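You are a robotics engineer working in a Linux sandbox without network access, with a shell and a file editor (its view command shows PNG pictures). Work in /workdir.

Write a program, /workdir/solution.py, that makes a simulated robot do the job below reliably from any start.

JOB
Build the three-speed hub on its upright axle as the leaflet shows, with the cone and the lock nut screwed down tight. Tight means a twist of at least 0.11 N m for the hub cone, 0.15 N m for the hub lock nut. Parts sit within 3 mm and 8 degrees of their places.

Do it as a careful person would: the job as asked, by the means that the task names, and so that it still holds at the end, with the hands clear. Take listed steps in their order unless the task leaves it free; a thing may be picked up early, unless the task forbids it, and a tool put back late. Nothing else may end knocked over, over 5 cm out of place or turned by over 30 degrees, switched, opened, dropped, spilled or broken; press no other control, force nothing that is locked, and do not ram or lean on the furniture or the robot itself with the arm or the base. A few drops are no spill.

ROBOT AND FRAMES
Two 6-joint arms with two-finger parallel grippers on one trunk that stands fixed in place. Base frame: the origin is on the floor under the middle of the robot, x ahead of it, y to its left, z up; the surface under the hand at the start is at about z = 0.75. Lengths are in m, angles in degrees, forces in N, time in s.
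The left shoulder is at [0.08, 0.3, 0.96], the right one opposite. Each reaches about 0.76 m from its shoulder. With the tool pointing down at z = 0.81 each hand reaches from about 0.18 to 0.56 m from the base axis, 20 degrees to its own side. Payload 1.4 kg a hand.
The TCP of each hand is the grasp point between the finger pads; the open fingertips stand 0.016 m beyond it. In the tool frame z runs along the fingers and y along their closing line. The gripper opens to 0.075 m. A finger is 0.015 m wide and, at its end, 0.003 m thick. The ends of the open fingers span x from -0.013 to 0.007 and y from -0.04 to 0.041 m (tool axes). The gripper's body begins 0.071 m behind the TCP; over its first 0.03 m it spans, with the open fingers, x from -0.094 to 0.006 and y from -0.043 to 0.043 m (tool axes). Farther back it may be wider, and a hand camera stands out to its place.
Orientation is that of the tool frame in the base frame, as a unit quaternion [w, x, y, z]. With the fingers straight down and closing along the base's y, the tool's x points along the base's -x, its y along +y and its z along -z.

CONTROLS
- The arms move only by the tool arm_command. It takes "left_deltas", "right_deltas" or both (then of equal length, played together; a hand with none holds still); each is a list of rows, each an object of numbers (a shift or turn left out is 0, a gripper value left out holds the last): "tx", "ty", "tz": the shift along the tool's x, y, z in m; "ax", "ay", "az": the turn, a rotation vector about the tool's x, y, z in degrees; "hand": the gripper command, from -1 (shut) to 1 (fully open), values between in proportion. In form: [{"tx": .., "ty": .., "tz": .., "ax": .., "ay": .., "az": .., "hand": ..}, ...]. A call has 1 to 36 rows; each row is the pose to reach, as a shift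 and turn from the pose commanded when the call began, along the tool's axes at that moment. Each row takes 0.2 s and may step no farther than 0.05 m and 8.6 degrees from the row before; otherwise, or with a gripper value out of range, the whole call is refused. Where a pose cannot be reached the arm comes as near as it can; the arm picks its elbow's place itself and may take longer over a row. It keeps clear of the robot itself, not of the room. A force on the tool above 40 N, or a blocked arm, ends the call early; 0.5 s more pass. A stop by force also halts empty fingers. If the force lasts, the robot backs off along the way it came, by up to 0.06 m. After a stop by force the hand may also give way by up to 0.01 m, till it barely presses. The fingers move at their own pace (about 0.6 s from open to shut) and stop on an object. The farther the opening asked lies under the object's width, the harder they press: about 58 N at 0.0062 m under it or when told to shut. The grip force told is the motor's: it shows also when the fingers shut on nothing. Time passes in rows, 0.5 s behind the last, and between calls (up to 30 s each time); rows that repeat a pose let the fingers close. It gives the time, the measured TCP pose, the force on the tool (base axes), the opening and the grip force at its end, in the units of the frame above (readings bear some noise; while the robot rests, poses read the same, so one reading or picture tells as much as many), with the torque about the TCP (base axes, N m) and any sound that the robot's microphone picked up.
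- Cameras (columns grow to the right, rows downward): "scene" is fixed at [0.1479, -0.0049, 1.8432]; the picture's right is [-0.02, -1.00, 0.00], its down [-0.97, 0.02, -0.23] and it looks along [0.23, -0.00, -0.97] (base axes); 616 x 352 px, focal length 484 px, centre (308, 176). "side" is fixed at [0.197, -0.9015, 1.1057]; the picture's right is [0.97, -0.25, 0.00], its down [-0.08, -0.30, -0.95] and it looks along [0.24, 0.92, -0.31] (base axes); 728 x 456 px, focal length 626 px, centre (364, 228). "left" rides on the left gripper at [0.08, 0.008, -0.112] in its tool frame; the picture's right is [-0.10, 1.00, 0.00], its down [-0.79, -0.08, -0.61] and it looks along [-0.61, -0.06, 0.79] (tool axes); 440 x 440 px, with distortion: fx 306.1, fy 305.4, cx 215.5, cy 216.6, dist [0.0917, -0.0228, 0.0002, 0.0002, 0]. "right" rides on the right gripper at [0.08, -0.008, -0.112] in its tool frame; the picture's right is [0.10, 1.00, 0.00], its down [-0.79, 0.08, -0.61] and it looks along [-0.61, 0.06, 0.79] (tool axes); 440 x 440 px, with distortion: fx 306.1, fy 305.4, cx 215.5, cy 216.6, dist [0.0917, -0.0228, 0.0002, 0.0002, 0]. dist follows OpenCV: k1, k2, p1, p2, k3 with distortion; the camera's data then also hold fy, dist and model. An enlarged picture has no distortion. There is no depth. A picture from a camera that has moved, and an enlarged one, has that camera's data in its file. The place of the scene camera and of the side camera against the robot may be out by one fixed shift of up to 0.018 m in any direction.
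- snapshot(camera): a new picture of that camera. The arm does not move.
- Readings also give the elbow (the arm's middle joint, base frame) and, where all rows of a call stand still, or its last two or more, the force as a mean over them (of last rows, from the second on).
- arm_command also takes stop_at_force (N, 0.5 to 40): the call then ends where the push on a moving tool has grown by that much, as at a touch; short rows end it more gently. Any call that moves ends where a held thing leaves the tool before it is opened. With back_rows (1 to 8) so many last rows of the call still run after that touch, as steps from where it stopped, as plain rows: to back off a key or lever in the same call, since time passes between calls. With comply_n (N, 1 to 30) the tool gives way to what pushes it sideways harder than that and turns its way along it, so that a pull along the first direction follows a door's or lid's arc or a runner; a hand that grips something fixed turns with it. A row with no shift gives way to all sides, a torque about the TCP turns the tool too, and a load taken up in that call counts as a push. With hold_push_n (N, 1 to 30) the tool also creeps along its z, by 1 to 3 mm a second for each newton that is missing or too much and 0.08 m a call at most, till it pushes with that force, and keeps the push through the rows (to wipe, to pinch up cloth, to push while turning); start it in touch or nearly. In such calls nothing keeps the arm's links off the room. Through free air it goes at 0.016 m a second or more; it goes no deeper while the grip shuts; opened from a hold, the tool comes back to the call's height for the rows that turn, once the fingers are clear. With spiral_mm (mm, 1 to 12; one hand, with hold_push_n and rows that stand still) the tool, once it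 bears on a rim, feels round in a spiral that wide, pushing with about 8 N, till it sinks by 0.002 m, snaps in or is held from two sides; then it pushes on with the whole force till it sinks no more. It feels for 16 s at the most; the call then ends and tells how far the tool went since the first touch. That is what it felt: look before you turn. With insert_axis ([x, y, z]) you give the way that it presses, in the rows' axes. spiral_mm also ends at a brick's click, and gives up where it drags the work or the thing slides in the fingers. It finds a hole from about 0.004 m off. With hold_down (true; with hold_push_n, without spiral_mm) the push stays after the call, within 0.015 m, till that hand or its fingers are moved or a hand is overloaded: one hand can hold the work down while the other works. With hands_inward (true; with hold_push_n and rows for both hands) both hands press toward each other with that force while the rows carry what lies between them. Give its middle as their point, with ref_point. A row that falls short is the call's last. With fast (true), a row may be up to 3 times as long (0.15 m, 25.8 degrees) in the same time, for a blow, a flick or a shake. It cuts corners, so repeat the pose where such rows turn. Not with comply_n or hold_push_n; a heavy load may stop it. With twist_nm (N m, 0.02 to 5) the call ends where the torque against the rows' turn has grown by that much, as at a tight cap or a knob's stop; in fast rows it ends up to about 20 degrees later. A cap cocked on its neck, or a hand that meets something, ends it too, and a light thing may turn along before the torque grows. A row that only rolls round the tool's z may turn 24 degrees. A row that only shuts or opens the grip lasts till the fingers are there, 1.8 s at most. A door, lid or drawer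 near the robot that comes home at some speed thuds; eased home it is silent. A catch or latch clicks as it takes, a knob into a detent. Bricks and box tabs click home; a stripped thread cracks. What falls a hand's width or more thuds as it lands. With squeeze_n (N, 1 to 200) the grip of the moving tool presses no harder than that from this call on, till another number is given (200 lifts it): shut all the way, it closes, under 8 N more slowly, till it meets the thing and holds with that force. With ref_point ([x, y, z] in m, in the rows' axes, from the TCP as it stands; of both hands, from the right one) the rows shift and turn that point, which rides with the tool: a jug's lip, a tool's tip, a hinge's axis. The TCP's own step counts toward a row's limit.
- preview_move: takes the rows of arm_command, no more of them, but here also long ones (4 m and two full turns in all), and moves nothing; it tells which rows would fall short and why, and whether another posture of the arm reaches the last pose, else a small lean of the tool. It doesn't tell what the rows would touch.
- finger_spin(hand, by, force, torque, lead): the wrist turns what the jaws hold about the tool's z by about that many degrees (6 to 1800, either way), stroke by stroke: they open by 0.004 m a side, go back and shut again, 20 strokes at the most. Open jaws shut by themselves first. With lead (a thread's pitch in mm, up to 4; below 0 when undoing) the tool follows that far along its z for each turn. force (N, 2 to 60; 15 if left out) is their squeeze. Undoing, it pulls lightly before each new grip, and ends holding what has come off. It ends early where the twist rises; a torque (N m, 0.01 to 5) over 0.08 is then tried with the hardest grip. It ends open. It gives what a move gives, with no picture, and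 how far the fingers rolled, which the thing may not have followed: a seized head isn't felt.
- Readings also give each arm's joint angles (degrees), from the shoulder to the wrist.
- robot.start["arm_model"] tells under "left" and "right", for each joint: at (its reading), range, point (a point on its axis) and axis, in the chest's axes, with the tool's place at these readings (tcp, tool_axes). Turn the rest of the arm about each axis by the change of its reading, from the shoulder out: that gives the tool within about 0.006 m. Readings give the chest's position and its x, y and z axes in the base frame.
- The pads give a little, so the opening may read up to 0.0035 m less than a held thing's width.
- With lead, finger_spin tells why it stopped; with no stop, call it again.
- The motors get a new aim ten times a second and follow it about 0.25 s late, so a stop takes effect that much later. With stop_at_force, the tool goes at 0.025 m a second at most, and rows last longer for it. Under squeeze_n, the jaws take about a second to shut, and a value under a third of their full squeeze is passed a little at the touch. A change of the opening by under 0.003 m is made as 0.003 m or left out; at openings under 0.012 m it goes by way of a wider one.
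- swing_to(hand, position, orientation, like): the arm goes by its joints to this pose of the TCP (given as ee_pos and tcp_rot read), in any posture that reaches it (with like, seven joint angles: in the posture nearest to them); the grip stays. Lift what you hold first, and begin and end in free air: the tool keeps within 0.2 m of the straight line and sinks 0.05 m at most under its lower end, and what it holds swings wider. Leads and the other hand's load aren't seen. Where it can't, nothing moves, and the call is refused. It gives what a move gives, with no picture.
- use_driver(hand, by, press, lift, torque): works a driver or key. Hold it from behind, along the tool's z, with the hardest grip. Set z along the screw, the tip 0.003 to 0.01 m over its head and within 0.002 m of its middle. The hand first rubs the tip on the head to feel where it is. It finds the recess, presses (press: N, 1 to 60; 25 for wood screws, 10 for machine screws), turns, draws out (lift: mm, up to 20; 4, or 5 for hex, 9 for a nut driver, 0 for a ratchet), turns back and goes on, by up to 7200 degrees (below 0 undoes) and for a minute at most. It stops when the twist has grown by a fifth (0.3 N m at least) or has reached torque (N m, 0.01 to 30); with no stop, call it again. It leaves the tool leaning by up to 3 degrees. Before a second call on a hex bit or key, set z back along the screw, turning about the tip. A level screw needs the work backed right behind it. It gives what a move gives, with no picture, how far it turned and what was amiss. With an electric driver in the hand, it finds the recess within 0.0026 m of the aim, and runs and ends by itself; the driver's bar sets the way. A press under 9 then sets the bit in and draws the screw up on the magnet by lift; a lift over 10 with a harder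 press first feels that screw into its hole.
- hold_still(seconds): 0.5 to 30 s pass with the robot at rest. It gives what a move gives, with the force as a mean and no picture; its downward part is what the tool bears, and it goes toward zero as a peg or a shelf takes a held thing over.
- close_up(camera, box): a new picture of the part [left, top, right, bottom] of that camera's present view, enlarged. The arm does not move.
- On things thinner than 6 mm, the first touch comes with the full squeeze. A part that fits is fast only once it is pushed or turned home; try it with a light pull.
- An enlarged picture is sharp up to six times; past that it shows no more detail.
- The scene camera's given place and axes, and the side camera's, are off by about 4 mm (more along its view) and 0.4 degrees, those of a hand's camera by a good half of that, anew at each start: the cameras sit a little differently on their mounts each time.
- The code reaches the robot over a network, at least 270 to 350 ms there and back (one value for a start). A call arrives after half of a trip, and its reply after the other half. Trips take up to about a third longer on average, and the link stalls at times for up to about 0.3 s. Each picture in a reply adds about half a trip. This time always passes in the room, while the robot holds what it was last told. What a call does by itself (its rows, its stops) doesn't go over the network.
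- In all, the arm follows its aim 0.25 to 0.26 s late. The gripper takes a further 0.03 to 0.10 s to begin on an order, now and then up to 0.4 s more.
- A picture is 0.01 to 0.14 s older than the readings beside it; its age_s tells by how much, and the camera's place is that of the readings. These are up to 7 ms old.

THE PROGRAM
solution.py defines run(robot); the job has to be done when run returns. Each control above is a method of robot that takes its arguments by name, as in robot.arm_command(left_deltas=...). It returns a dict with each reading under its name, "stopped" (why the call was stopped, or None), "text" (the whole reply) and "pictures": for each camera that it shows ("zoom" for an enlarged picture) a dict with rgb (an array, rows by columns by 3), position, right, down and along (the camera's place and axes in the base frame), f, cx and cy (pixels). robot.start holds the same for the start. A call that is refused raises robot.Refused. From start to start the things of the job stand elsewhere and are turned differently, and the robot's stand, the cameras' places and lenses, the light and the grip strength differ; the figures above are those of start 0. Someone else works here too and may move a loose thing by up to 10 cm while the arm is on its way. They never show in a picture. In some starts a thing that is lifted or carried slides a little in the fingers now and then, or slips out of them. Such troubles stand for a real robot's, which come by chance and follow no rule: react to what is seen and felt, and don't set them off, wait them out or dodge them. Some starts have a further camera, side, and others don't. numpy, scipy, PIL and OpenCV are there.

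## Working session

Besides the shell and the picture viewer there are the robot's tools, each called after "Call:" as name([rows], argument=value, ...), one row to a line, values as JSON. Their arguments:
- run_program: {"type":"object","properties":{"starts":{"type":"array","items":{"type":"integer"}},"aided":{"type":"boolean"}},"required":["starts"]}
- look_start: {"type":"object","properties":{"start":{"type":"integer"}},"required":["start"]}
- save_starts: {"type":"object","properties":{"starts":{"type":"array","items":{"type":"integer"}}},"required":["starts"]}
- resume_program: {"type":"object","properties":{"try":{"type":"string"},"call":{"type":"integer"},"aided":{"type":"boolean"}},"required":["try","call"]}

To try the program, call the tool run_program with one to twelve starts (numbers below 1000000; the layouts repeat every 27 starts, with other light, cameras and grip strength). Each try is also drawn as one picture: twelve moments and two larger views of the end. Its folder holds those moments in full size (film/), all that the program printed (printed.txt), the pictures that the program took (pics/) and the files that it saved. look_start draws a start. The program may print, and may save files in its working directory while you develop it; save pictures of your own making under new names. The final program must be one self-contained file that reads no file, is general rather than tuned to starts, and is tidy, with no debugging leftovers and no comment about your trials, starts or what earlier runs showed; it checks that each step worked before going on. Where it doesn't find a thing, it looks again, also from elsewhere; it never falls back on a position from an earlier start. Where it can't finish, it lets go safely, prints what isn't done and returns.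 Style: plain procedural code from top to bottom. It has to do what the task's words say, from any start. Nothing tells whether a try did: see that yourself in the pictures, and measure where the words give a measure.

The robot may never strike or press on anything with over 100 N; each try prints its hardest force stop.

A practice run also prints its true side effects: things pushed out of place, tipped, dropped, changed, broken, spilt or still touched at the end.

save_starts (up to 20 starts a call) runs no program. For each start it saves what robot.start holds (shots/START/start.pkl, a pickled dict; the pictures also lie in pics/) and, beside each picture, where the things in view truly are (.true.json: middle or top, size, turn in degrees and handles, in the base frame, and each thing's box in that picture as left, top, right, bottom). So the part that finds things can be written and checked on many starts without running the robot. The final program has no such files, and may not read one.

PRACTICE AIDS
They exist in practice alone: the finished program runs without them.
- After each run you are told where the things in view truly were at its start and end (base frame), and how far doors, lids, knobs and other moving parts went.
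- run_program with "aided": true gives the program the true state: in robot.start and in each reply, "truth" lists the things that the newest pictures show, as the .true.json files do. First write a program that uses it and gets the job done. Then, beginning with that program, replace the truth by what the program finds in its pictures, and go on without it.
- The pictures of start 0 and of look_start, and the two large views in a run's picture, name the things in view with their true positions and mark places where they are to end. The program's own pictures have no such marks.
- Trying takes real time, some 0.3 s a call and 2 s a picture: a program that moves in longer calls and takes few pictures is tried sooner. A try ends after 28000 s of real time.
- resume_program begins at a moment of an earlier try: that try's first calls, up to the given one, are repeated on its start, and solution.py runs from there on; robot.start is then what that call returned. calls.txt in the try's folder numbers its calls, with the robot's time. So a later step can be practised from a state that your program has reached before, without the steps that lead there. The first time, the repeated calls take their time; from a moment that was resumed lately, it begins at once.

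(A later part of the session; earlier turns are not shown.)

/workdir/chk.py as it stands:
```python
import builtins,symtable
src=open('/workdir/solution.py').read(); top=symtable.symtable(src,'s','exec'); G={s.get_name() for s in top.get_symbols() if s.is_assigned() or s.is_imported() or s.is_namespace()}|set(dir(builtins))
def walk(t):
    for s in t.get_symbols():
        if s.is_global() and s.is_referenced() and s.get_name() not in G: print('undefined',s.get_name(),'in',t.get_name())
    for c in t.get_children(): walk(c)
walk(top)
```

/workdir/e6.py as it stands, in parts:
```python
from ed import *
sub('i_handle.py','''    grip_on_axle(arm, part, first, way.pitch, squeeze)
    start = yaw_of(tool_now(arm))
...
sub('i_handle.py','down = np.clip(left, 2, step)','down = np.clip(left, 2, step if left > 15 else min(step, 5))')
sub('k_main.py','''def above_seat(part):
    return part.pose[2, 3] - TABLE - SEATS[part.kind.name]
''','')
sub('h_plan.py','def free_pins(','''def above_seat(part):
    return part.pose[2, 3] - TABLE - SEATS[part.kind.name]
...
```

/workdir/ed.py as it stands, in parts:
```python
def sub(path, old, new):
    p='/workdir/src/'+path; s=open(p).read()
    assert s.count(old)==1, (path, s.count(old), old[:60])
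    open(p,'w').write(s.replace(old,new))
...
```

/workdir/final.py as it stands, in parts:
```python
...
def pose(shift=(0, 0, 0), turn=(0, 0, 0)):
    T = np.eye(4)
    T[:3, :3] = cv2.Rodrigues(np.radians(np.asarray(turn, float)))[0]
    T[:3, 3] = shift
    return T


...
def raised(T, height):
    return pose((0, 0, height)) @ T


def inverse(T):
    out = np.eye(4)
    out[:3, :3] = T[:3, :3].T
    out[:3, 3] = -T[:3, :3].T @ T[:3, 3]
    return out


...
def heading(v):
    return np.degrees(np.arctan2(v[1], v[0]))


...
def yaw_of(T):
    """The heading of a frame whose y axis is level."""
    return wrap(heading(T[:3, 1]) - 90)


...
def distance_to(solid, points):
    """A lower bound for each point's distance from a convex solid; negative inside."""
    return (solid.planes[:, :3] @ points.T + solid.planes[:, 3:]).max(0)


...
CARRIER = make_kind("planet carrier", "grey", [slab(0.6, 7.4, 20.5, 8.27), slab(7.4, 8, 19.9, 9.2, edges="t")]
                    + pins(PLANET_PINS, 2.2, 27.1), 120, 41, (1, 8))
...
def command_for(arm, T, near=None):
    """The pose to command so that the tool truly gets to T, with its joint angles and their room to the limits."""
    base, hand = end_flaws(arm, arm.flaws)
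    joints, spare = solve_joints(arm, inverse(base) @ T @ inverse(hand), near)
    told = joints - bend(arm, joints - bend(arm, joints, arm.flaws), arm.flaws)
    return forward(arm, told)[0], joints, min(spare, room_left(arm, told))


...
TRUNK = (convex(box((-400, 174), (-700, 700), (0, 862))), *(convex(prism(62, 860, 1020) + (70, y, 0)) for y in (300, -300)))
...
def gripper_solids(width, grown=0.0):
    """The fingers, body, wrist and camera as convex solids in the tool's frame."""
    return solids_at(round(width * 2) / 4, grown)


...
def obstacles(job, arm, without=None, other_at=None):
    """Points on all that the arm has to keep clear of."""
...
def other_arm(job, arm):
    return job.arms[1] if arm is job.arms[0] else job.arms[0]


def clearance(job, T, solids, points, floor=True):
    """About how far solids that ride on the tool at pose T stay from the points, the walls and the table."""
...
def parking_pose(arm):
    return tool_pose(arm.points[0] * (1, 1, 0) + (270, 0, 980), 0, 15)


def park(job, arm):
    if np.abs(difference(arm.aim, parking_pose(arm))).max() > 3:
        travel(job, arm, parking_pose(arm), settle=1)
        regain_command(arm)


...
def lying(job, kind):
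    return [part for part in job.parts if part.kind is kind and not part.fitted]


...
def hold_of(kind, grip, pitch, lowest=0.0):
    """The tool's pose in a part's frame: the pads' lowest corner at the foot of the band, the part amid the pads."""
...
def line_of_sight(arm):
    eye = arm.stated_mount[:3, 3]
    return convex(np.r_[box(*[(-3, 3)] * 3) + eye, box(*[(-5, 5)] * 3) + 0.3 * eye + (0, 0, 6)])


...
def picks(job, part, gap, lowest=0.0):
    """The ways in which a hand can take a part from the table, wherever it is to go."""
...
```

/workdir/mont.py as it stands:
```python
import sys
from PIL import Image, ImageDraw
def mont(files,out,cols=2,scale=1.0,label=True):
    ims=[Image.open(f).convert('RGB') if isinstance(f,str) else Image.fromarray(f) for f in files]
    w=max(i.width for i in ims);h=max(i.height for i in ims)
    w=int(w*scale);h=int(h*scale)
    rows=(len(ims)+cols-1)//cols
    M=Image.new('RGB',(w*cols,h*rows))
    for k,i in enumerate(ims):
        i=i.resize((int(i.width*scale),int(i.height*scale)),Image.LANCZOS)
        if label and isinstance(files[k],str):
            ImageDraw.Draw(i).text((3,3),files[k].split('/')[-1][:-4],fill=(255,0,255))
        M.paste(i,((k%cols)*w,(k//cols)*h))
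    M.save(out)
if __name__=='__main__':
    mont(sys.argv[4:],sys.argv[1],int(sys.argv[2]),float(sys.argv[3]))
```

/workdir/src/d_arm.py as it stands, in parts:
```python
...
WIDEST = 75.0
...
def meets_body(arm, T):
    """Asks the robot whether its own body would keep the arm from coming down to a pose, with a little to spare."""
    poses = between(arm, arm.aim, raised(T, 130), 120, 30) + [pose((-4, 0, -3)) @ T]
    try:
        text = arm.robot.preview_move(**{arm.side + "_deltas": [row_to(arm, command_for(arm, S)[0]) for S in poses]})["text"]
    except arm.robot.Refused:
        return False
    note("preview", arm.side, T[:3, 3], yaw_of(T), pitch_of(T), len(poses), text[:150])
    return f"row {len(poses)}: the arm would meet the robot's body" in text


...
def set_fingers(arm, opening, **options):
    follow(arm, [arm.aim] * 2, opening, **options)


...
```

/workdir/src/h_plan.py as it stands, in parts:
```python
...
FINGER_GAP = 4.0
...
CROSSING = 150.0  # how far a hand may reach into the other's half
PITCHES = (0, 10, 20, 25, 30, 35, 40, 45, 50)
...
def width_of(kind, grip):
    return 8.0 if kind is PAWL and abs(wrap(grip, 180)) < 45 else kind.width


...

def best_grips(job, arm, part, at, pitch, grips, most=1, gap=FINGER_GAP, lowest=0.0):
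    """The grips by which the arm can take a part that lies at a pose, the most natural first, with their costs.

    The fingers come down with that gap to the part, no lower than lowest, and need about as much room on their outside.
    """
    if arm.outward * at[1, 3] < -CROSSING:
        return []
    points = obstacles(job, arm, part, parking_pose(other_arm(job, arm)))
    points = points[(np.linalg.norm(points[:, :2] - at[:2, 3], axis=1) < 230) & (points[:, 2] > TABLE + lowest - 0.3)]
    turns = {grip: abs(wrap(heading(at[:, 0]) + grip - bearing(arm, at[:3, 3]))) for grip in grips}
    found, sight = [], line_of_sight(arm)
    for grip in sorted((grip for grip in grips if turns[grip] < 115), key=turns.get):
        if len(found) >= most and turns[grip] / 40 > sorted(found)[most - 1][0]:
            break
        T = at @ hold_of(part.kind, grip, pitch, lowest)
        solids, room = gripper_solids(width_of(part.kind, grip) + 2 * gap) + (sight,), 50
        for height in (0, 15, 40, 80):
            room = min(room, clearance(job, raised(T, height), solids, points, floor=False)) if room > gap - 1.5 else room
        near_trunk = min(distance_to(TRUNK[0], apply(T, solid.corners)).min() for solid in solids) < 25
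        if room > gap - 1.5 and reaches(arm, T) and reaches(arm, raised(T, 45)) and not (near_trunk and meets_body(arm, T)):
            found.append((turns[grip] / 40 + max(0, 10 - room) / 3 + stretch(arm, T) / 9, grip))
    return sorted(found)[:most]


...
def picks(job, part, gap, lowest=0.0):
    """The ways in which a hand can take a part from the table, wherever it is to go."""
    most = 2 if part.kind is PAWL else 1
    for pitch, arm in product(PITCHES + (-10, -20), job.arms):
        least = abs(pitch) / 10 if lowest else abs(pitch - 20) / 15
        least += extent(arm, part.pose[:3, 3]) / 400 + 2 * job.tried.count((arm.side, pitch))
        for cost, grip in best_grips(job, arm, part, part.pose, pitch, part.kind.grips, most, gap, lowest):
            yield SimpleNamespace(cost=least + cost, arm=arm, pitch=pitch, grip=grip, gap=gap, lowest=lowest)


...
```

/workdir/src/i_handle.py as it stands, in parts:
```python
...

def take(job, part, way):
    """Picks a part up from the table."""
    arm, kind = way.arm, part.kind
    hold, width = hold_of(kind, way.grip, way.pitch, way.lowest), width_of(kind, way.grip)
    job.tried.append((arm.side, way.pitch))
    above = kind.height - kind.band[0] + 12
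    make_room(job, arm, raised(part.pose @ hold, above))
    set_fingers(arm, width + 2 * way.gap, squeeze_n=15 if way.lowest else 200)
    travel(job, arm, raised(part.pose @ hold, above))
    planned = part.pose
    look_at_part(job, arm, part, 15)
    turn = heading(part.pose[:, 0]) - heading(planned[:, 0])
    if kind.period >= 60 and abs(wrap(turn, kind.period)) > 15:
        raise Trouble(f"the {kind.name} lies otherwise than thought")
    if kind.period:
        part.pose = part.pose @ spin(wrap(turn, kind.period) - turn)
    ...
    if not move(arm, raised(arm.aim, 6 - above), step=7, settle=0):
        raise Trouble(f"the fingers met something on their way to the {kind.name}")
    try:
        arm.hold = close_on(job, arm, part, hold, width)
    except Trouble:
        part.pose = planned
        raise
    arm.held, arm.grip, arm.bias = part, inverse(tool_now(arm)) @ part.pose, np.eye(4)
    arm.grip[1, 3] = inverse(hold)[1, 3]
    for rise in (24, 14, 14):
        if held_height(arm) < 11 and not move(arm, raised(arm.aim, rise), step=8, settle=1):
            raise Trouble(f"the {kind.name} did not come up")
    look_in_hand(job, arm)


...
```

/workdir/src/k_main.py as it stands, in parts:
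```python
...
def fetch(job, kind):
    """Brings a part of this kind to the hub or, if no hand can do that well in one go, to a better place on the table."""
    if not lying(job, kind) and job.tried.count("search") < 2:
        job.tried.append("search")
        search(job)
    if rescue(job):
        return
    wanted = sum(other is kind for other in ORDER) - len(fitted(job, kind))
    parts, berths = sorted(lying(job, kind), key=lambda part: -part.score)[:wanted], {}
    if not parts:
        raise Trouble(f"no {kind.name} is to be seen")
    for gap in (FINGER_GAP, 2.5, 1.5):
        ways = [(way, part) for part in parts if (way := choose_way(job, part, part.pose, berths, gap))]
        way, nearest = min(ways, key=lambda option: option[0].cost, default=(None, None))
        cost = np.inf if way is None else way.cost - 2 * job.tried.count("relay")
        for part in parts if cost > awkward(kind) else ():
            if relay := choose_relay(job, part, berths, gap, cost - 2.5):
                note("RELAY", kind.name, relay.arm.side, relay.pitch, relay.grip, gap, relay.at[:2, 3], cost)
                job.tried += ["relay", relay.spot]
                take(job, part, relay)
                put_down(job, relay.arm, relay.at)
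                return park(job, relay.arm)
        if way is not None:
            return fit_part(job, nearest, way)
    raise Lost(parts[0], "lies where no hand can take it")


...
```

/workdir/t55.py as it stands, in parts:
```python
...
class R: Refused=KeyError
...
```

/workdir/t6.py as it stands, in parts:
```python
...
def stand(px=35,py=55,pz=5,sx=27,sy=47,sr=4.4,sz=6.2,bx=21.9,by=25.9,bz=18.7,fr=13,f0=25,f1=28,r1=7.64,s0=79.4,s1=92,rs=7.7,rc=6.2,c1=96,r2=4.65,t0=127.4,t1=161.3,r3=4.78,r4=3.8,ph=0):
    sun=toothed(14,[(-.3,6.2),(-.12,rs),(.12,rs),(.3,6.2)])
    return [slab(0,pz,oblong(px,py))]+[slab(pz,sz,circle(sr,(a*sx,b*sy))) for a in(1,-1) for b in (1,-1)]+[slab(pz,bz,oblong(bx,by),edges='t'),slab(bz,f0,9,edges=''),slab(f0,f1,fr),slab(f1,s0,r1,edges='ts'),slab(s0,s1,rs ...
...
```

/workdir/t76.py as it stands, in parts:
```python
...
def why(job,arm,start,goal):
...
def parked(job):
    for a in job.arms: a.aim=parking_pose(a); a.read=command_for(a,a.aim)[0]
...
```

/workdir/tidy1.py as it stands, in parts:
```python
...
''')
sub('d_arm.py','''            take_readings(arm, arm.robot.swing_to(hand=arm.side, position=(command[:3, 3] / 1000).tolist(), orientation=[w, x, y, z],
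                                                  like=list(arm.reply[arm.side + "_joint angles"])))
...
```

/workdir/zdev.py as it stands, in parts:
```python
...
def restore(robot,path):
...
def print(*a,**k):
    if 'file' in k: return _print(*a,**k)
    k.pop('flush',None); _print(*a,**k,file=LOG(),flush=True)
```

View /workdir/m.png

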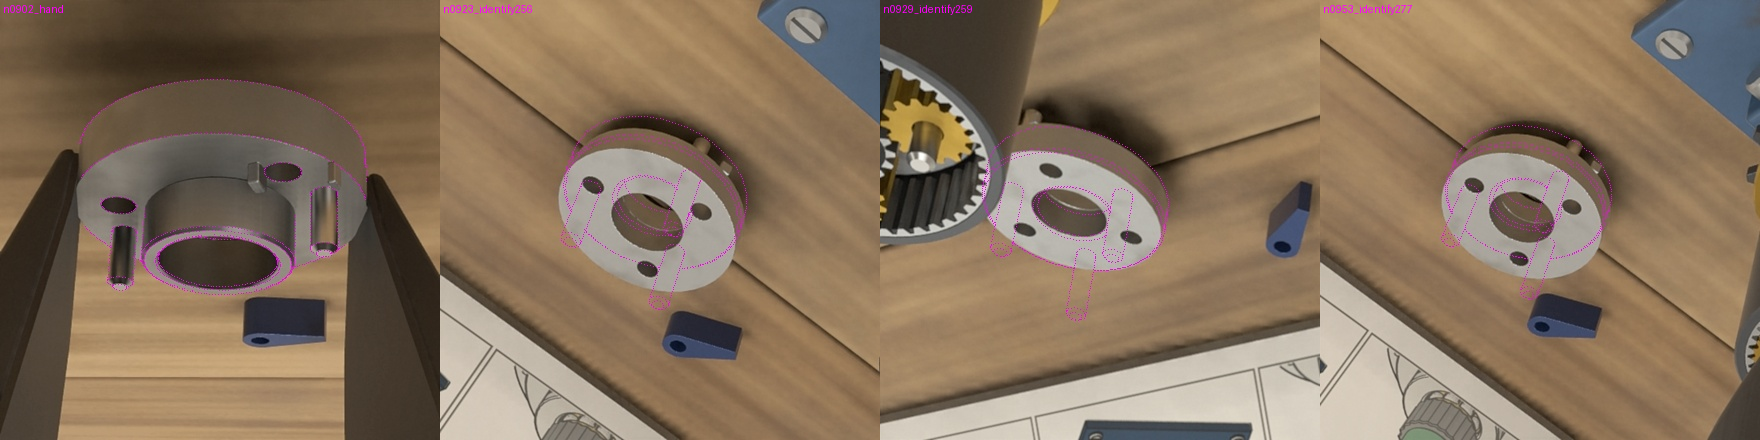

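```bash
cd /workdir; for d in runs/03[2-9]_* runs/04*; do n=$(grep -c "slipped out" $d/log.txt 2>/dev/null); if [ "$n" != "0" ] && [ -n "$n" ]; then echo "$d: $(grep -B1 'slipped out' $d/log.txt | grep -v '^--' | cut -c1-90 | tr '\n' ' ') => $(grep -c CHECKPOINT $d/log.txt)cp"; fi; done; ls -d runs/03[2-9]_* runs/04* | wc -l
```

```text
runs/034_start60:    [call 237 arm_command] stopped=stopped in row 4 (left hand): the held thing left the to Trouble: the brass ball ring slipped out of the fingers.  => 19cp
runs/034_start61:    [call 391 arm_command] stopped=stopped in row 3 (right hand): the held thing left the t Trouble: the planet carrier slipped out of the fingers.    [call 871 arm_command] stopped=stopped in row 3 (right hand): the held thing left the t Trouble: the hub shell slipped out of the fingers.  => 19cp
runs/034_start64:    [call 1276 arm_command] stopped=stopped in row 4 (right hand): the held thing left the  Trouble: the hub cone slipped out of the fingers.  => 19cp
runs/035_start120:    [call 1012 arm_command] stopped=stopped in row 21 (right hand): the held thing left the Trouble: the hub shell slipped out of the fingers.    [call 1161 arm_command] stopped=stopped in row 4 (right hand): the held thing left the  Trouble: the hub cone slipped out of the fingers.  => 19cp
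runs/035_start123:    [call 1115 arm_command] stopped=stopped in row 1 (left hand): the held thing left the t Trouble: the pawl plate slipped out of the fingers.  => 11cp
runs/040_start153:    [call 137 arm_command] stopped=stopped in row 23 (left hand): the held thing left the t Trouble: the lock nut slipped out of the fingers.  => 18cp
runs/042_start315:    [call 871 arm_command] stopped=stopped in row 4 (left hand): the held thing left the to Trouble: the pawl plate slipped out of the fingers.    [call 1139 arm_command] stopped=stopped in row 3 (right hand): the held thing left the  Trouble: the hub shell slipped out of the fingers.  => 19cp
runs/044_start309:    [call 700 arm_command] stopped=stopped in row 4 (left hand): the held thing left the to Trouble: the pawl plate slipped out of the fingers.  => 19cp
runs/044_start323:    [call 192 arm_command] stopped=stopped in row 3 (left hand): the held thing left the to Trouble: the sprocket driver slipped out of the fingers.    [call 733 arm_command] stopped=stopped in row 4 (right hand): the held thing left the t Trouble: the gear ring slipped out of the fingers.  => 19cp
runs/045_start401:    [call 630 arm_command] stopped=stopped in row 4 (left hand): the held thing left the to Trouble: the gear ring slipped out of the fingers.  => 19cp
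runs/045_start420:    [call 904 arm_command] stopped=stopped in row 20 (right hand): the held thing left the  Trouble: the pawl plate slipped out of the fingers.  => 11cp
96
```

```bash
cd /workdir; cat t76.py | head -60; cat x8.py; cat mk.sh; cat ed.py
```

```text
exec(open('t55.py').read().split("def dataset")[0])
def note(*a): pass
def meets_body(*a): return False
def why(job,arm,start,goal):
    solids, points = riding_solids(arm), obstacles(job, arm)
    ends = [(T, clearance(job, T, solids, points)) for T in (start, goal)]; print('ends',[round(g,1) for _,g in ends])
    lowest = min(start[2, 3], goal[2, 3]); margin,widening=(6, (0.12, 0.12, 0.004))
    for within in (1000,330):
        for height in [lowest] + [z for z in (830, 870, 910, 950, 990, 1030) if z > lowest + 5]:
            corners = [start, lifted(arm, start, height, within), lifted(arm, goal, height, within), goal]; joints=None; out='ok'
            for leg,T in ((k,T) for k,(A, B) in enumerate(zip(corners, corners[1:])) for T in between(arm, A, B, 10, 4)):
                needed = min([margin] + [gap - 1.5 + np.linalg.norm((T - end)[:3, 3] * widening) for end, gap in ends])
                _, joints, spare = command_for(arm, T, joints); c=clearance(job, T, solids, points)
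                if spare < 0.5 or c < needed:
                    L=apply(inverse(T),points); D=np.array([distance_to(s,L) for s in solids]); i,j=np.unravel_index(D.argmin(),D.shape)
                    out='leg %d at %s spare %.1f gap %.1f need %.1f solid %d pt %s'%(leg,T[:3,3].round(),spare,c,needed,i,points[j].round()); break
            print(' ',within,round(height),out)
def parked(job):
    for a in job.arms: a.aim=parking_pose(a); a.read=command_for(a,a.aim)[0]
def hold_it(job,arm,part,grip,pitch,low,rise=24):
    hold=hold_of(part.kind,grip,pitch,low); arm.aim=raised(part.pose@hold,rise); arm.read=command_for(arm,arm.aim)[0]
    arm.held=part; arm.grip=inverse(hold); arm.hold=hold; arm.width=width_of(part.kind,grip); arm.opening=0
if __name__=='__main__':
    job=restore(R(),'runs/040_start153/cp_0.pkl'); job.tried=[]; parked(job); arm=job.arms[1]
    nut=lying(job,NUT)[0]; arm.width=arm.opening=22
    for gap,low in ((4,0),(2.5,0),(1.5,0),(4,5.4),(2.5,5.4),(1.5,5.4)):
        print('  ',gap,low,[(k.arm.side[0],k.pitch,k.grip,round(k.cost,1)) for k in picks(job,nut,gap,low)])
    why(job,arm,arm.aim,raised(nut.pose@hold_of(NUT,300,10,5.4),18.5))
    nut.pose=pose((3.1,-7.3,0))@nut.pose; hold_it(job,arm,nut,60,-10,5.4)
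    sp=free_spots(job,nut)[0]; at=pose((*sp,TABLE),(0,0,bearing(arm,sp)-yaw_of(arm.hold))); print(sp)
    why(job,arm,arm.aim,raised(at,25)@arm.hold)
RESUME=None; LAST=18
final_run=run
def run(robot):
    cv2.setNumThreads(1)
    robot=Tap(robot); NOTE['robot']=robot; t0=time.time()
    try:
        if RESUME:
            job=restore(robot,'/workdir/runs/%s/cp_%d.pkl'%RESUME)
            for n,k in list(enumerate(ORDER))[RESUME[1]:LAST]:
                if not build(job,k): print('FAILED',n,k.name); break
                checkpoint(job,str(n+1))
            clear_hands(job)
        else:
            del ORDER[LAST:]; final_run(robot)
    except Exception: print(traceback.format_exc()[-1200:])
    print('calls',robot.n,'wall',round(time.time()-t0),'in calls',round(robot.wall),'cpu',round(time.process_time()))
#!/bin/bash
cd /workdir; for f in src/*.py "$@"; do cat $f; echo; echo; done > solution.py
python3 chk.py
def sub(path, old, new):
    p='/workdir/src/'+path; s=open(p).read()
    assert s.count(old)==1, (path, s.count(old), old[:60])
    open(p,'w').write(s.replace(old,new))
def func(path, name, new):
    import re
    p='/workdir/src/'+path; s=open(p).read()
    m=re.search(r'^def %s\(.*?(?=^\S|\Z)'%name, s, re.S|re.M); assert m, name
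    m=re.search(r'^def %s\(.*?\n(?:(?:[ \t].*)?\n)*'%name, s, re.M)
    tail='\n\n' if s[m.end():].strip() else ''
    open(p,'w').write(s[:m.start()]+(new.strip('\n')+'\n'+tail if new.strip() else '')+s[m.end():])
```

```bash
cd /workdir; cp -r src src_045; head -30 t55.py; cat > t82.py <<'E'
exec(open('t76.py').read().split("if __name__")[0])
job=restore(R(),'runs/045_start326/cp_5.pkl'); job.tried=[]; parked(job); arm=job.arms[0]
c=lying(job,CARRIER)[0]; print(c.pose[:3,3], heading(c.pose[:,0]), job.stand[:3,3])
c.pose=pose((0.2,-2.2,0))@c.pose
print([(k.arm.side[0],k.pitch,k.grip,round(k.cost,1)) for k in picks(job,c,4)])
arm.width=arm.opening=49
T=c.pose@hold_of(CARRIER,70,40); print(yaw_of(T),T[:3,3])
why(job,arm,arm.aim,raised(T,38))
for p in job.parts: print(p.kind.name,p.pose[:2,3].round(),p.fitted)
E
python3 t82.py
```

```text
import sys,glob,re,json
exec(open('solution.py').read())
import builtins; print=builtins.print
class R: Refused=KeyError
def load(d,n,arm,width):
    calls=[int(l.split()[0]) for l in open(d+'/calls.txt') if 'close_up' in l or 'snapshot' in l]
    fs=sorted((f for f in os.listdir(d+'/pics') if f.endswith('png') and not f.startswith('000')),key=lambda f:int(f.split('_')[0]))
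    f=d+'/pics/'+fs[calls.index(n)]
    j=json.load(open(f[:-3]+'json')); j['rgb']=cv2.imread(f)[...,::-1].copy()
    arm.width=width; return placed(arm,j)
def dataset(kind,runs):
    out=[]
    for d in runs:
        try: job=restore(R(),d+'/cp_0.pkl')
        except Exception: continue
        L=open(d+'/log.txt').read().split('\n')
        ks=[k for k,l in enumerate(L) if f'WAY {kind.name}' in l]
        if not ks: continue
        w=L[ks[0]].split(kind.name)[1].split(); arm=[a for a in job.arms if a.side==w[0]][0]
        looks,hands=[],[]
        for l in L[ks[0]+1:]:
            if 'Trouble' in l or 'CHECK' in l or ' measure ' in l: break
            if ' look ' in l: looks.append(int(l.split()[0]))
            if ' hand ' in l: hands.append(int(l.split()[0]))
        if len(hands)<2: continue
        part=[p for p in job.parts if p.kind is kind][0]
        out.append(dict(d=d,pose=part.pose,looks=[load(d,n,arm,kind.width+8) for n in (looks[0],looks[-1])],hands=[load(d,n,arm,kind.width-1) for n in hands[:2]]))
    return out
def test(D,shape,show=None,sp=(2,2,2,4,4,.01)):
    rows=[]; ims=[]
[195.36 118.13 750.  ] 98.3249524210898 [392.72  52.68 750.  ]
[('r', 35, 70, np.float64(5.6)), ('r', 40, 70, np.float64(6.0))]
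168.3249524210898 [201.28 114.75 766.35]
ends [np.float64(66.3), np.float64(6.4)]
  1000 804 leg 1 at [238.  85. 819.] spare 15.2 gap 4.9 need 6.0 solid 12 pt [388.  47. 842.]
  1000 830 leg 1 at [231.  91. 840.] spare 13.2 gap 1.1 need 6.0 solid 12 pt [388.  53. 873.]
  1000 870 leg 1 at [198. 105. 870.] spare 4.3 gap 3.2 need 6.0 solid 12 pt [388.  53. 873.]
  1000 910 leg 1 at [ 129. -156.  917.] spare -0.8 gap 37.4 need 6.0 solid 11 pt [ 249. -247.  834.]
  1000 950 leg 1 at [ 134. -156.  953.] spare -0.1 gap 48.4 need 6.0 solid 11 pt [ 252. -259.  834.]
  1000 990 leg 1 at [ 168. -157.  990.] spare 0.4 gap 54.8 need 6.0 solid 4 pt [ 285. -118.  757.]
  1000 1030 leg 1 at [ 204. -166. 1030.] spare 0.4 gap 67.7 need 6.0 solid 0 pt [ 228. -222.  815.]
  330 804 leg 1 at [ 204. -166.  874.] spare 33.4 gap 0.8 need 6.0 solid 12 pt [ 251. -253.  834.]
  330 830 leg 1 at [ 192. -162.  882.] spare 32.7 gap 5.8 need 6.0 solid 12 pt [ 242. -241.  834.]
  330 870 leg 1 at [ 140. -155.  885.] spare 6.3 gap 5.7 need 6.0 solid 11 pt [ 250. -250.  834.]
  330 910 leg 1 at [ 129. -156.  917.] spare -0.8 gap 37.4 need 6.0 solid 11 pt [ 249. -247.  834.]
  330 950 leg 1 at [ 134. -156.  953.] spare -0.1 gap 48.4 need 6.0 solid 11 pt [ 252. -259.  834.]
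  330 990 leg 1 at [ 168. -157.  990.] spare 0.4 gap 54.8 need 6.0 solid 4 pt [ 285. -118.  757.]
  330 1030 leg 1 at [ 204. -166. 1030.] spare 0.4 gap 67.7 need 6.0 solid 0 pt [ 228. -222.  815.]
pawl plate [ 544. -283.] False
lock nut [350. -52.] False
blue pawl [321. -91.] False
hub cone [483. -58.] False
sprocket driver [393.  53.] True
brass ball ring [392.  53.] True
planet carrier [196. 116.] False
gear ring [374. 141.] False
green spacer [322.  51.] False
sliding clutch [393.  52.] True
planet gear [338. 217.] False
planet gear [368. 365.] False
planet gear [435. 377.] False
red spring [393.  53.] True
small ball cage [ 279. -127.] False
blue pawl [ 328. -257.] False
large ball cage [392.  52.] True
hub shell [ 233. -257.] False
```

```bash
cd /workdir; for d in runs/0[3-4]*; do s=${d##*start}; if [ $((s % 27)) = 2 ]; then echo $d; grep -E "FOUND planet carrier|(WAY|RELAY) planet carrier|MISSING" $d/log.txt | head -4; fi; done; python3 mont.py m.png 2 1 runs/045_start326/film/00_0s.png runs/045_start326/film/11*.png
```

```text
runs/034_start56
98 137 FOUND planet carrier [195.77 116.53] 98.42 0.47
112 164 MISSING [] 18 STAND [392.77 54.48]
394 552 WAY planet carrier right 35 70 4.0 16.82 5.5
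433 616 WAY planet carrier right 40 70 4.0 16.82 2.33
runs/045_start326
80 103 FOUND planet carrier [195.36 118.13] 98.32 0.72
114 165 MISSING [] 18 STAND [392.72 52.68]
390 530 WAY planet carrier right 35 70 4.0 16.69 5.65
409 561 RELAY planet carrier right 40 70 4.0 [420. -147.32] 6.1
```

View /workdir/m.png

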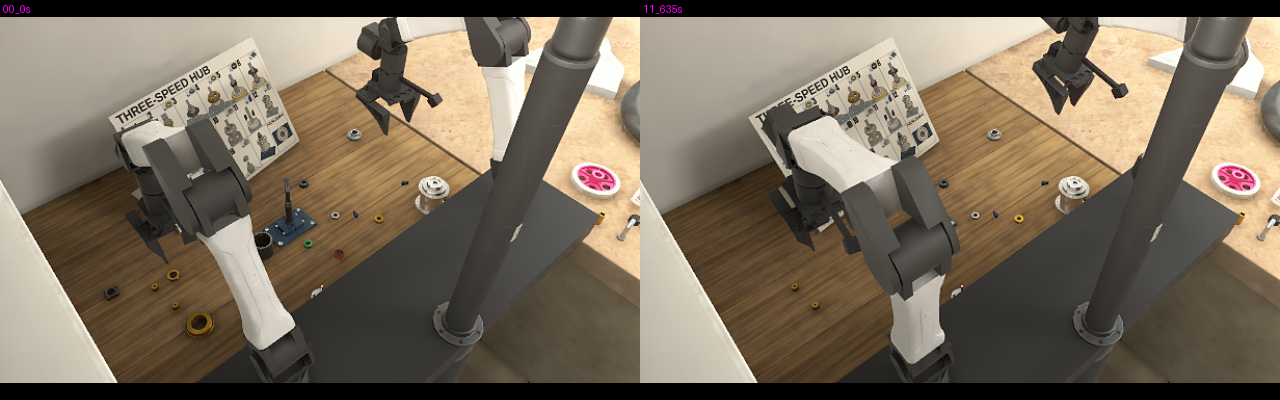

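```bash
cd /workdir; cat > t83.py <<'E'
exec(open('t76.py').read().split("if __name__")[0])
job=restore(R(),'runs/045_start326/cp_5.pkl'); job.tried=[]; parked(job)
c=lying(job,CARRIER)[0]
print(job.arms[0].limits, job.arms[0].points[0])
for arm in job.arms:
  points = obstacles(job, arm, c, parking_pose(other_arm(job, arm)))
  for pitch in (-35,-30,-25,-20,-10,0,35,40,45,50):
    row=[]
    for yaw in ((-40,-30,-20,-10,0,10,20,30,40) if pitch<=0 else (150,160,170,180,190,200,210)):
        T=c.pose@hold_of(CARRIER,yaw-heading(c.pose[:,0]),pitch)
        S=gripper_solids(49)
        room=min(clearance(job,raised(T,h),S,points,floor=False) for h in (0,15,40,80))
        room2=clearance(job,T,(line_of_sight(arm),),points,floor=False)
        row.append('%d:%.0f/%.0f/%.0f,%.0f'%(yaw,room,room2,command_for(arm,T)[2],command_for(arm,raised(T,45))[2]))
    print(arm.side,pitch,' '.join(row))
E
python3 t83.py
```

```text
[[-148.  173.]
 [ -88.  118.]
 [   2.  175.]
 [ -88.   88.]
 [   2.  178.]
 [-118.  118.]] [  60.  -300.3  919.1]
right -35 -40:-12/4/22,22 -30:-10/3/34,34 -20:-10/3/30,24 -10:-12/4/17,12 0:1/5/3,-3 10:-3/4/-90,-90 20:-7/5/-90,-90 30:-10/6/-90,-90 40:-30/7/-90,-90
right -30 -40:-9/3/21,21 -30:-7/3/33,33 -20:-4/2/32,26 -10:-0/3/21,15 0:4/4/9,3 10:-0/4/-8,-90 20:-4/4/-90,-90 30:-10/5/-90,-90 40:-24/7/-90,-90
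right -25 -40:-7/2/20,20 -30:-5/1/31,31 -20:-2/1/34,27 -10:2/2/24,18 0:7/3/15,8 10:2/2/4,-3 20:-2/3/-90,-90 30:-6/4/-90,-90 40:-24/5/-90,-90
right -20 -40:-6/1/18,19 -30:-3/-0/29,29 -20:0/-1/35,29 -10:4/-0/28,21 0:9/1/20,13 10:4/1/11,5 20:0/1/2,-6 30:-3/2/-90,-90 40:-20/4/-90,-90
right -10 -40:-10/-3/15,15 -30:-2/-5/26,26 -20:3/-5/36,30 -10:7/-5/33,26 0:12/-4/28,21 10:7/-4/24,17 20:3/-3/19,12 30:-2/-2/15,8 40:-10/0/12,4
right 0 -40:-19/-7/12,12 -30:-12/-9/22,22 -20:-5/-10/32,31 -10:3/-10/37,29 0:5/-9/35,28 10:3/-9/34,27 20:-5/-8/33,25 30:-12/-6/31,24 40:-19/-4/30,23
right 35 150:-6/35/30,30 160:1/38/18,18 170:7/25/6,6 180:9/25/-5,-5 190:7/26/-15,-15 200:1/31/-24,-24 210:-6/47/-33,-33
right 40 150:-1/28/28,28 160:3/31/15,15 170:5/20/3,3 180:-3/15/-8,-8 190:-2/16/-18,-18 200:-2/26/-27,-29 210:-1/44/-90,-90
right 45 150:-1/22/26,26 160:3/24/12,12 170:4/18/-1,-1 180:-11/7/-12,-12 190:-11/9/-22,-24 200:-6/23/-90,-90 210:-1/34/-90,-90
right 50 150:-1/13/23,23 160:3/17/8,8 170:4/17/-5,-5 180:-11/6/-16,-16 190:-13/8/-90,-90 200:-6/23/-90,-90 210:-6/23/-90,-90
left -35 -40:-12/7/25,18 -30:-10/6/26,19 -20:-10/5/29,21 -10:-12/4/32,24 0:1/5/36,28 10:-3/4/40,32 20:-7/3/46,37 30:-10/3/47,43 40:-12/4/41,41
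left -30 -40:-9/7/30,22 -30:-7/5/31,24 -20:-4/4/33,26 -10:-0/4/36,28 0:4/4/40,31 10:-0/3/44,35 20:-4/3/49,40 30:-7/3/44,45 40:-9/3/38,40
left -25 -40:-7/5/35,27 -30:-5/4/36,28 -20:-2/3/38,30 -10:2/3/41,32 0:7/3/44,35 10:2/2/48,39 20:-2/1/47,42 30:-5/1/42,43 40:-7/2/36,38
left -20 -40:-6/4/41,32 -30:-3/2/42,33 -20:0/1/43,34 -10:4/1/46,36 0:9/1/48,39 10:4/-0/48,42 20:0/-1/44,45 30:-3/-0/39,41 40:-6/1/35,37
left -10 -40:-10/0/50,42 -30:-2/-2/49,43 -20:3/-3/48,44 -10:7/-4/46,45 0:12/-4/44,46 10:7/-5/41,44 20:3/-5/38,41 30:-2/-4/35,38 40:-10/-3/32,35
left 0 -40:-19/-4/40,43 -30:-12/-6/39,43 -20:-5/-8/39,42 -10:3/-9/38,41 0:5/-9/37,40 10:3/-10/35,38 20:-5/-10/34,37 30:-12/-9/32,35 40:-19/-7/30,34
left 35 150:-6/43/-77,-77 160:1/39/-84,-84 170:7/37/-91,-91 180:9/26/-99,-99 190:7/26/-107,-107 200:1/23/-116,-116 210:-6/33/-126,-126
left 40 150:-1/35/-75,-75 160:3/32/-81,-81 170:5/30/-88,-88 180:-3/18/-95,-95 190:-2/16/-103,-102 200:-2/15/-111,-111 210:-1/33/-121,-121
left 45 150:-1/25/-74,-74 160:3/24/-79,-79 170:4/23/-85,-85 180:-11/13/-91,-91 190:-11/8/-98,-98 200:-6/11/-106,-106 210:-1/33/-115,-115
left 50 150:-1/13/-72,-72 160:3/13/-77,-77 170:4/23/-82,-82 180:-11/12/-88,-87 190:-13/7/-94,-94 200:-6/10/-101,-101 210:-1/23/-109,-109
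```

```bash
cd /workdir; cat > p1.py <<'E'
from ed import *
# the body check
sub('d_arm.py','''    return f"row {len(poses)}: the arm would meet the robot's body" in text''',
'''    return f" {len(poses)} (" in text.split("(")[0] + "(" and "other arm" not in text''')
# picks that failed twice at a place are not offered again; leaning back further; sight needs no margin
sub('h_plan.py','''def best_grips(job, arm, part, at, pitch, grips, most=1, gap=FINGER_GAP, lowest=0.0):''','''def attempt(arm, at, pitch):
    """What job.tried holds for each time that a hand failed to take a part from about there."""
    return arm.side, pitch, *np.round(at[:2, 3] / 30)


def best_grips(job, arm, part, at, pitch, grips, most=1, gap=FINGER_GAP, lowest=0.0):''')
sub('h_plan.py','''    if arm.outward * at[1, 3] < -CROSSING:
''','''    if arm.outward * at[1, 3] < -CROSSING or job.tried.count(attempt(arm, at, pitch)) >= 2:
''')
sub('h_plan.py','''        solids, room = gripper_solids(width_of(part.kind, grip) + 2 * gap) + (sight,), 50
''','''        solids = gripper_solids(width_of(part.kind, grip) + 2 * gap)
        room = clearance(job, T, (sight,), points, floor=False) + 2
''')
sub('h_plan.py','''product(PITCHES + (-10, -20), job.arms)''','''product(PITCHES + (-10, -20, -25, -30), job.arms)''')
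sub('i_handle.py','''def take(job, part, way):''','''def roomy_opening(job, part, way, T):
    """The opening with which the fingers come down to pose T: wider than they need, where there is room for that."""
    points = obstacles(job, way.arm, part, parking_pose(other_arm(job, way.arm)))
    for gap in (8, 6):
        opening = min(width_of(part.kind, way.grip) + 2 * gap, WIDEST)
        if min(clearance(job, raised(T, up), gripper_solids(opening), points, floor=False) for up in (0, 15, 40)) > gap:
            return opening
    return width_of(part.kind, way.grip) + 2 * way.gap


def take(job, part, way):''')
sub('i_handle.py','''    job.tried.append((arm.side, way.pitch))
''','''    job.tried += [(arm.side, way.pitch), failure := attempt(arm, part.pose, way.pitch)]
''')
sub('i_handle.py','''set_fingers(arm, width + 2 * way.gap, squeeze_n''','''set_fingers(arm, roomy_opening(job, part, way, part.pose @ hold), squeeze_n''')
sub('i_handle.py','''    arm.grip[1, 3] = inverse(hold)[1, 3]
''','''    arm.grip[1, 3] = inverse(hold)[1, 3]
    job.tried.remove(failure)
''')
sub('k_main.py','''    for gap in (FINGER_GAP, 2.5, 1.5):
        ways''','''    if any(distance_to(TRUNK[0], part.pose[None, :3, 3]) < 90 for part in parts):
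        for arm in job.arms:
            park(job, arm)
    for gap in (FINGER_GAP, 2.5, 1.5):
        ways''')
E
python3 p1.py; grep -n "attempt" src/*.py; grep -h "preview" runs/04[245]*/log.txt | cut -d' ' -f4- | sed 's/.*\] [-0-9.]* [-0-9.]* //' | cut -c1-110 | sed 's/0\.0[0-9]*/X/g; s/[0-9]*\.0 deg/Y deg/' | sort | uniq -c | sort -rn | head -30
```

```text
src/h_plan.py:71:def attempt(arm, at, pitch):
src/h_plan.py:81:    if arm.outward * at[1, 3] < -CROSSING or job.tried.count(attempt(arm, at, pitch)) >= 2:
src/i_handle.py:135:    job.tried += [(arm.side, way.pitch), failure := attempt(arm, part.pose, way.pitch)]
src/i_handle.py:370:    for attempt in range(5):
src/i_handle.py:374:        lightly = kind is BALL_RING and attempt < 3
src/i_handle.py:375:        if lower(arm, height, 2.5, 4, 6 + attempt) if lightly else work_down(arm, height, 3, 4):
    371 3 every row is in reach
    226 4 every row is in reach
    139 5 every row is in reach
     32 4 right hand would fall short: row 4 (row 4: the arm would meet the robot's body; short by X m and X deg
     29 6 every row is in reach
     18 7 right hand would fall short: row 7 (row 7: the arm would meet the robot's body; short by X m and X deg
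     18 7 right hand would fall short: row 6 (row 6: joint 4 at its end (1 is at the shoulder); short by X m and 3.
     17 3 left hand would fall short: row 2, 3 (row 2: the arm would meet the other arm; short by X m and Y degr
     15 4 right hand would fall short: row 3, 4 (row 3: the arm would meet the other arm; short by X m and Y deg
     13 7 every row is in reach
     13 5 right hand would fall short: row 5 (row 5: the arm would meet the robot's body; short by X m and X deg
     13 3 right hand would fall short: row 3 (row 3: the arm would meet the robot's body; short by X m and X deg
     11 3 left hand would fall short: row 3 (row 3: the arm would meet the robot's body; short by X m and X degr
     10 2 every row is in reach
      6 5 right hand would fall short: row 5 (row 5: the arm would meet the robot's body; short by X m and X degr
      6 4 left hand would fall short: row 4 (row 4: the arm would meet the robot's body; short by X m and X degr
      6 4 left hand would fall short: row 3, 4 (row 3: the arm would meet the other arm; short by X m and Y degr
      4 5 right hand would fall short: row 4, 5 (row 4: the arm would meet the other arm; short by X m and 14.0 de
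      4 4 right hand would fall short: row 4 (row 4: the arm would meet the robot's body; short by X m and X degr
      4 4 right hand would fall short: row 3 (row 3: the arm would meet the other arm; short by X m and Y degree
      3 5 left hand would fall short: row 4, 5 (row 4: the arm would meet the other arm; short by X m and Y degr
      3 4 right hand would fall short: row 3, 4 (row 3: the arm would meet the other arm; short by X m and 13.0 de
      3 4 left hand would fall short: row 3, 4 (row 3: the arm would meet the other arm; short by X m and Y degre
      3 3 right hand would fall short: row 2, 3 (row 2: the arm would meet the other arm; short by X m and Y deg
      2 5 right hand would fall short: row 4, 5 (row 4: the arm would meet the other arm; short by X m and 1X de
      2 5 right hand would fall short: row 3, 4, 5 (row 3: the arm would meet the other arm; short by X m and 4.0 
      2 5 right hand would fall short: row 3, 4, 5 (row 3: the arm would meet the other arm; short by X m and 2.0 
      2 5 left hand would fall short: row 3, 4, 5 (row 3: the arm would meet the other arm; short by X m and 13.0 d
      2 4 right hand would fall short: row 3, 4 (row 3: the arm would meet the other arm; short by X m and 1X de
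      2 4 right hand would fall short: row 3, 4 (row 3: the arm would meet the other arm; short by X m and 14.0 de
```

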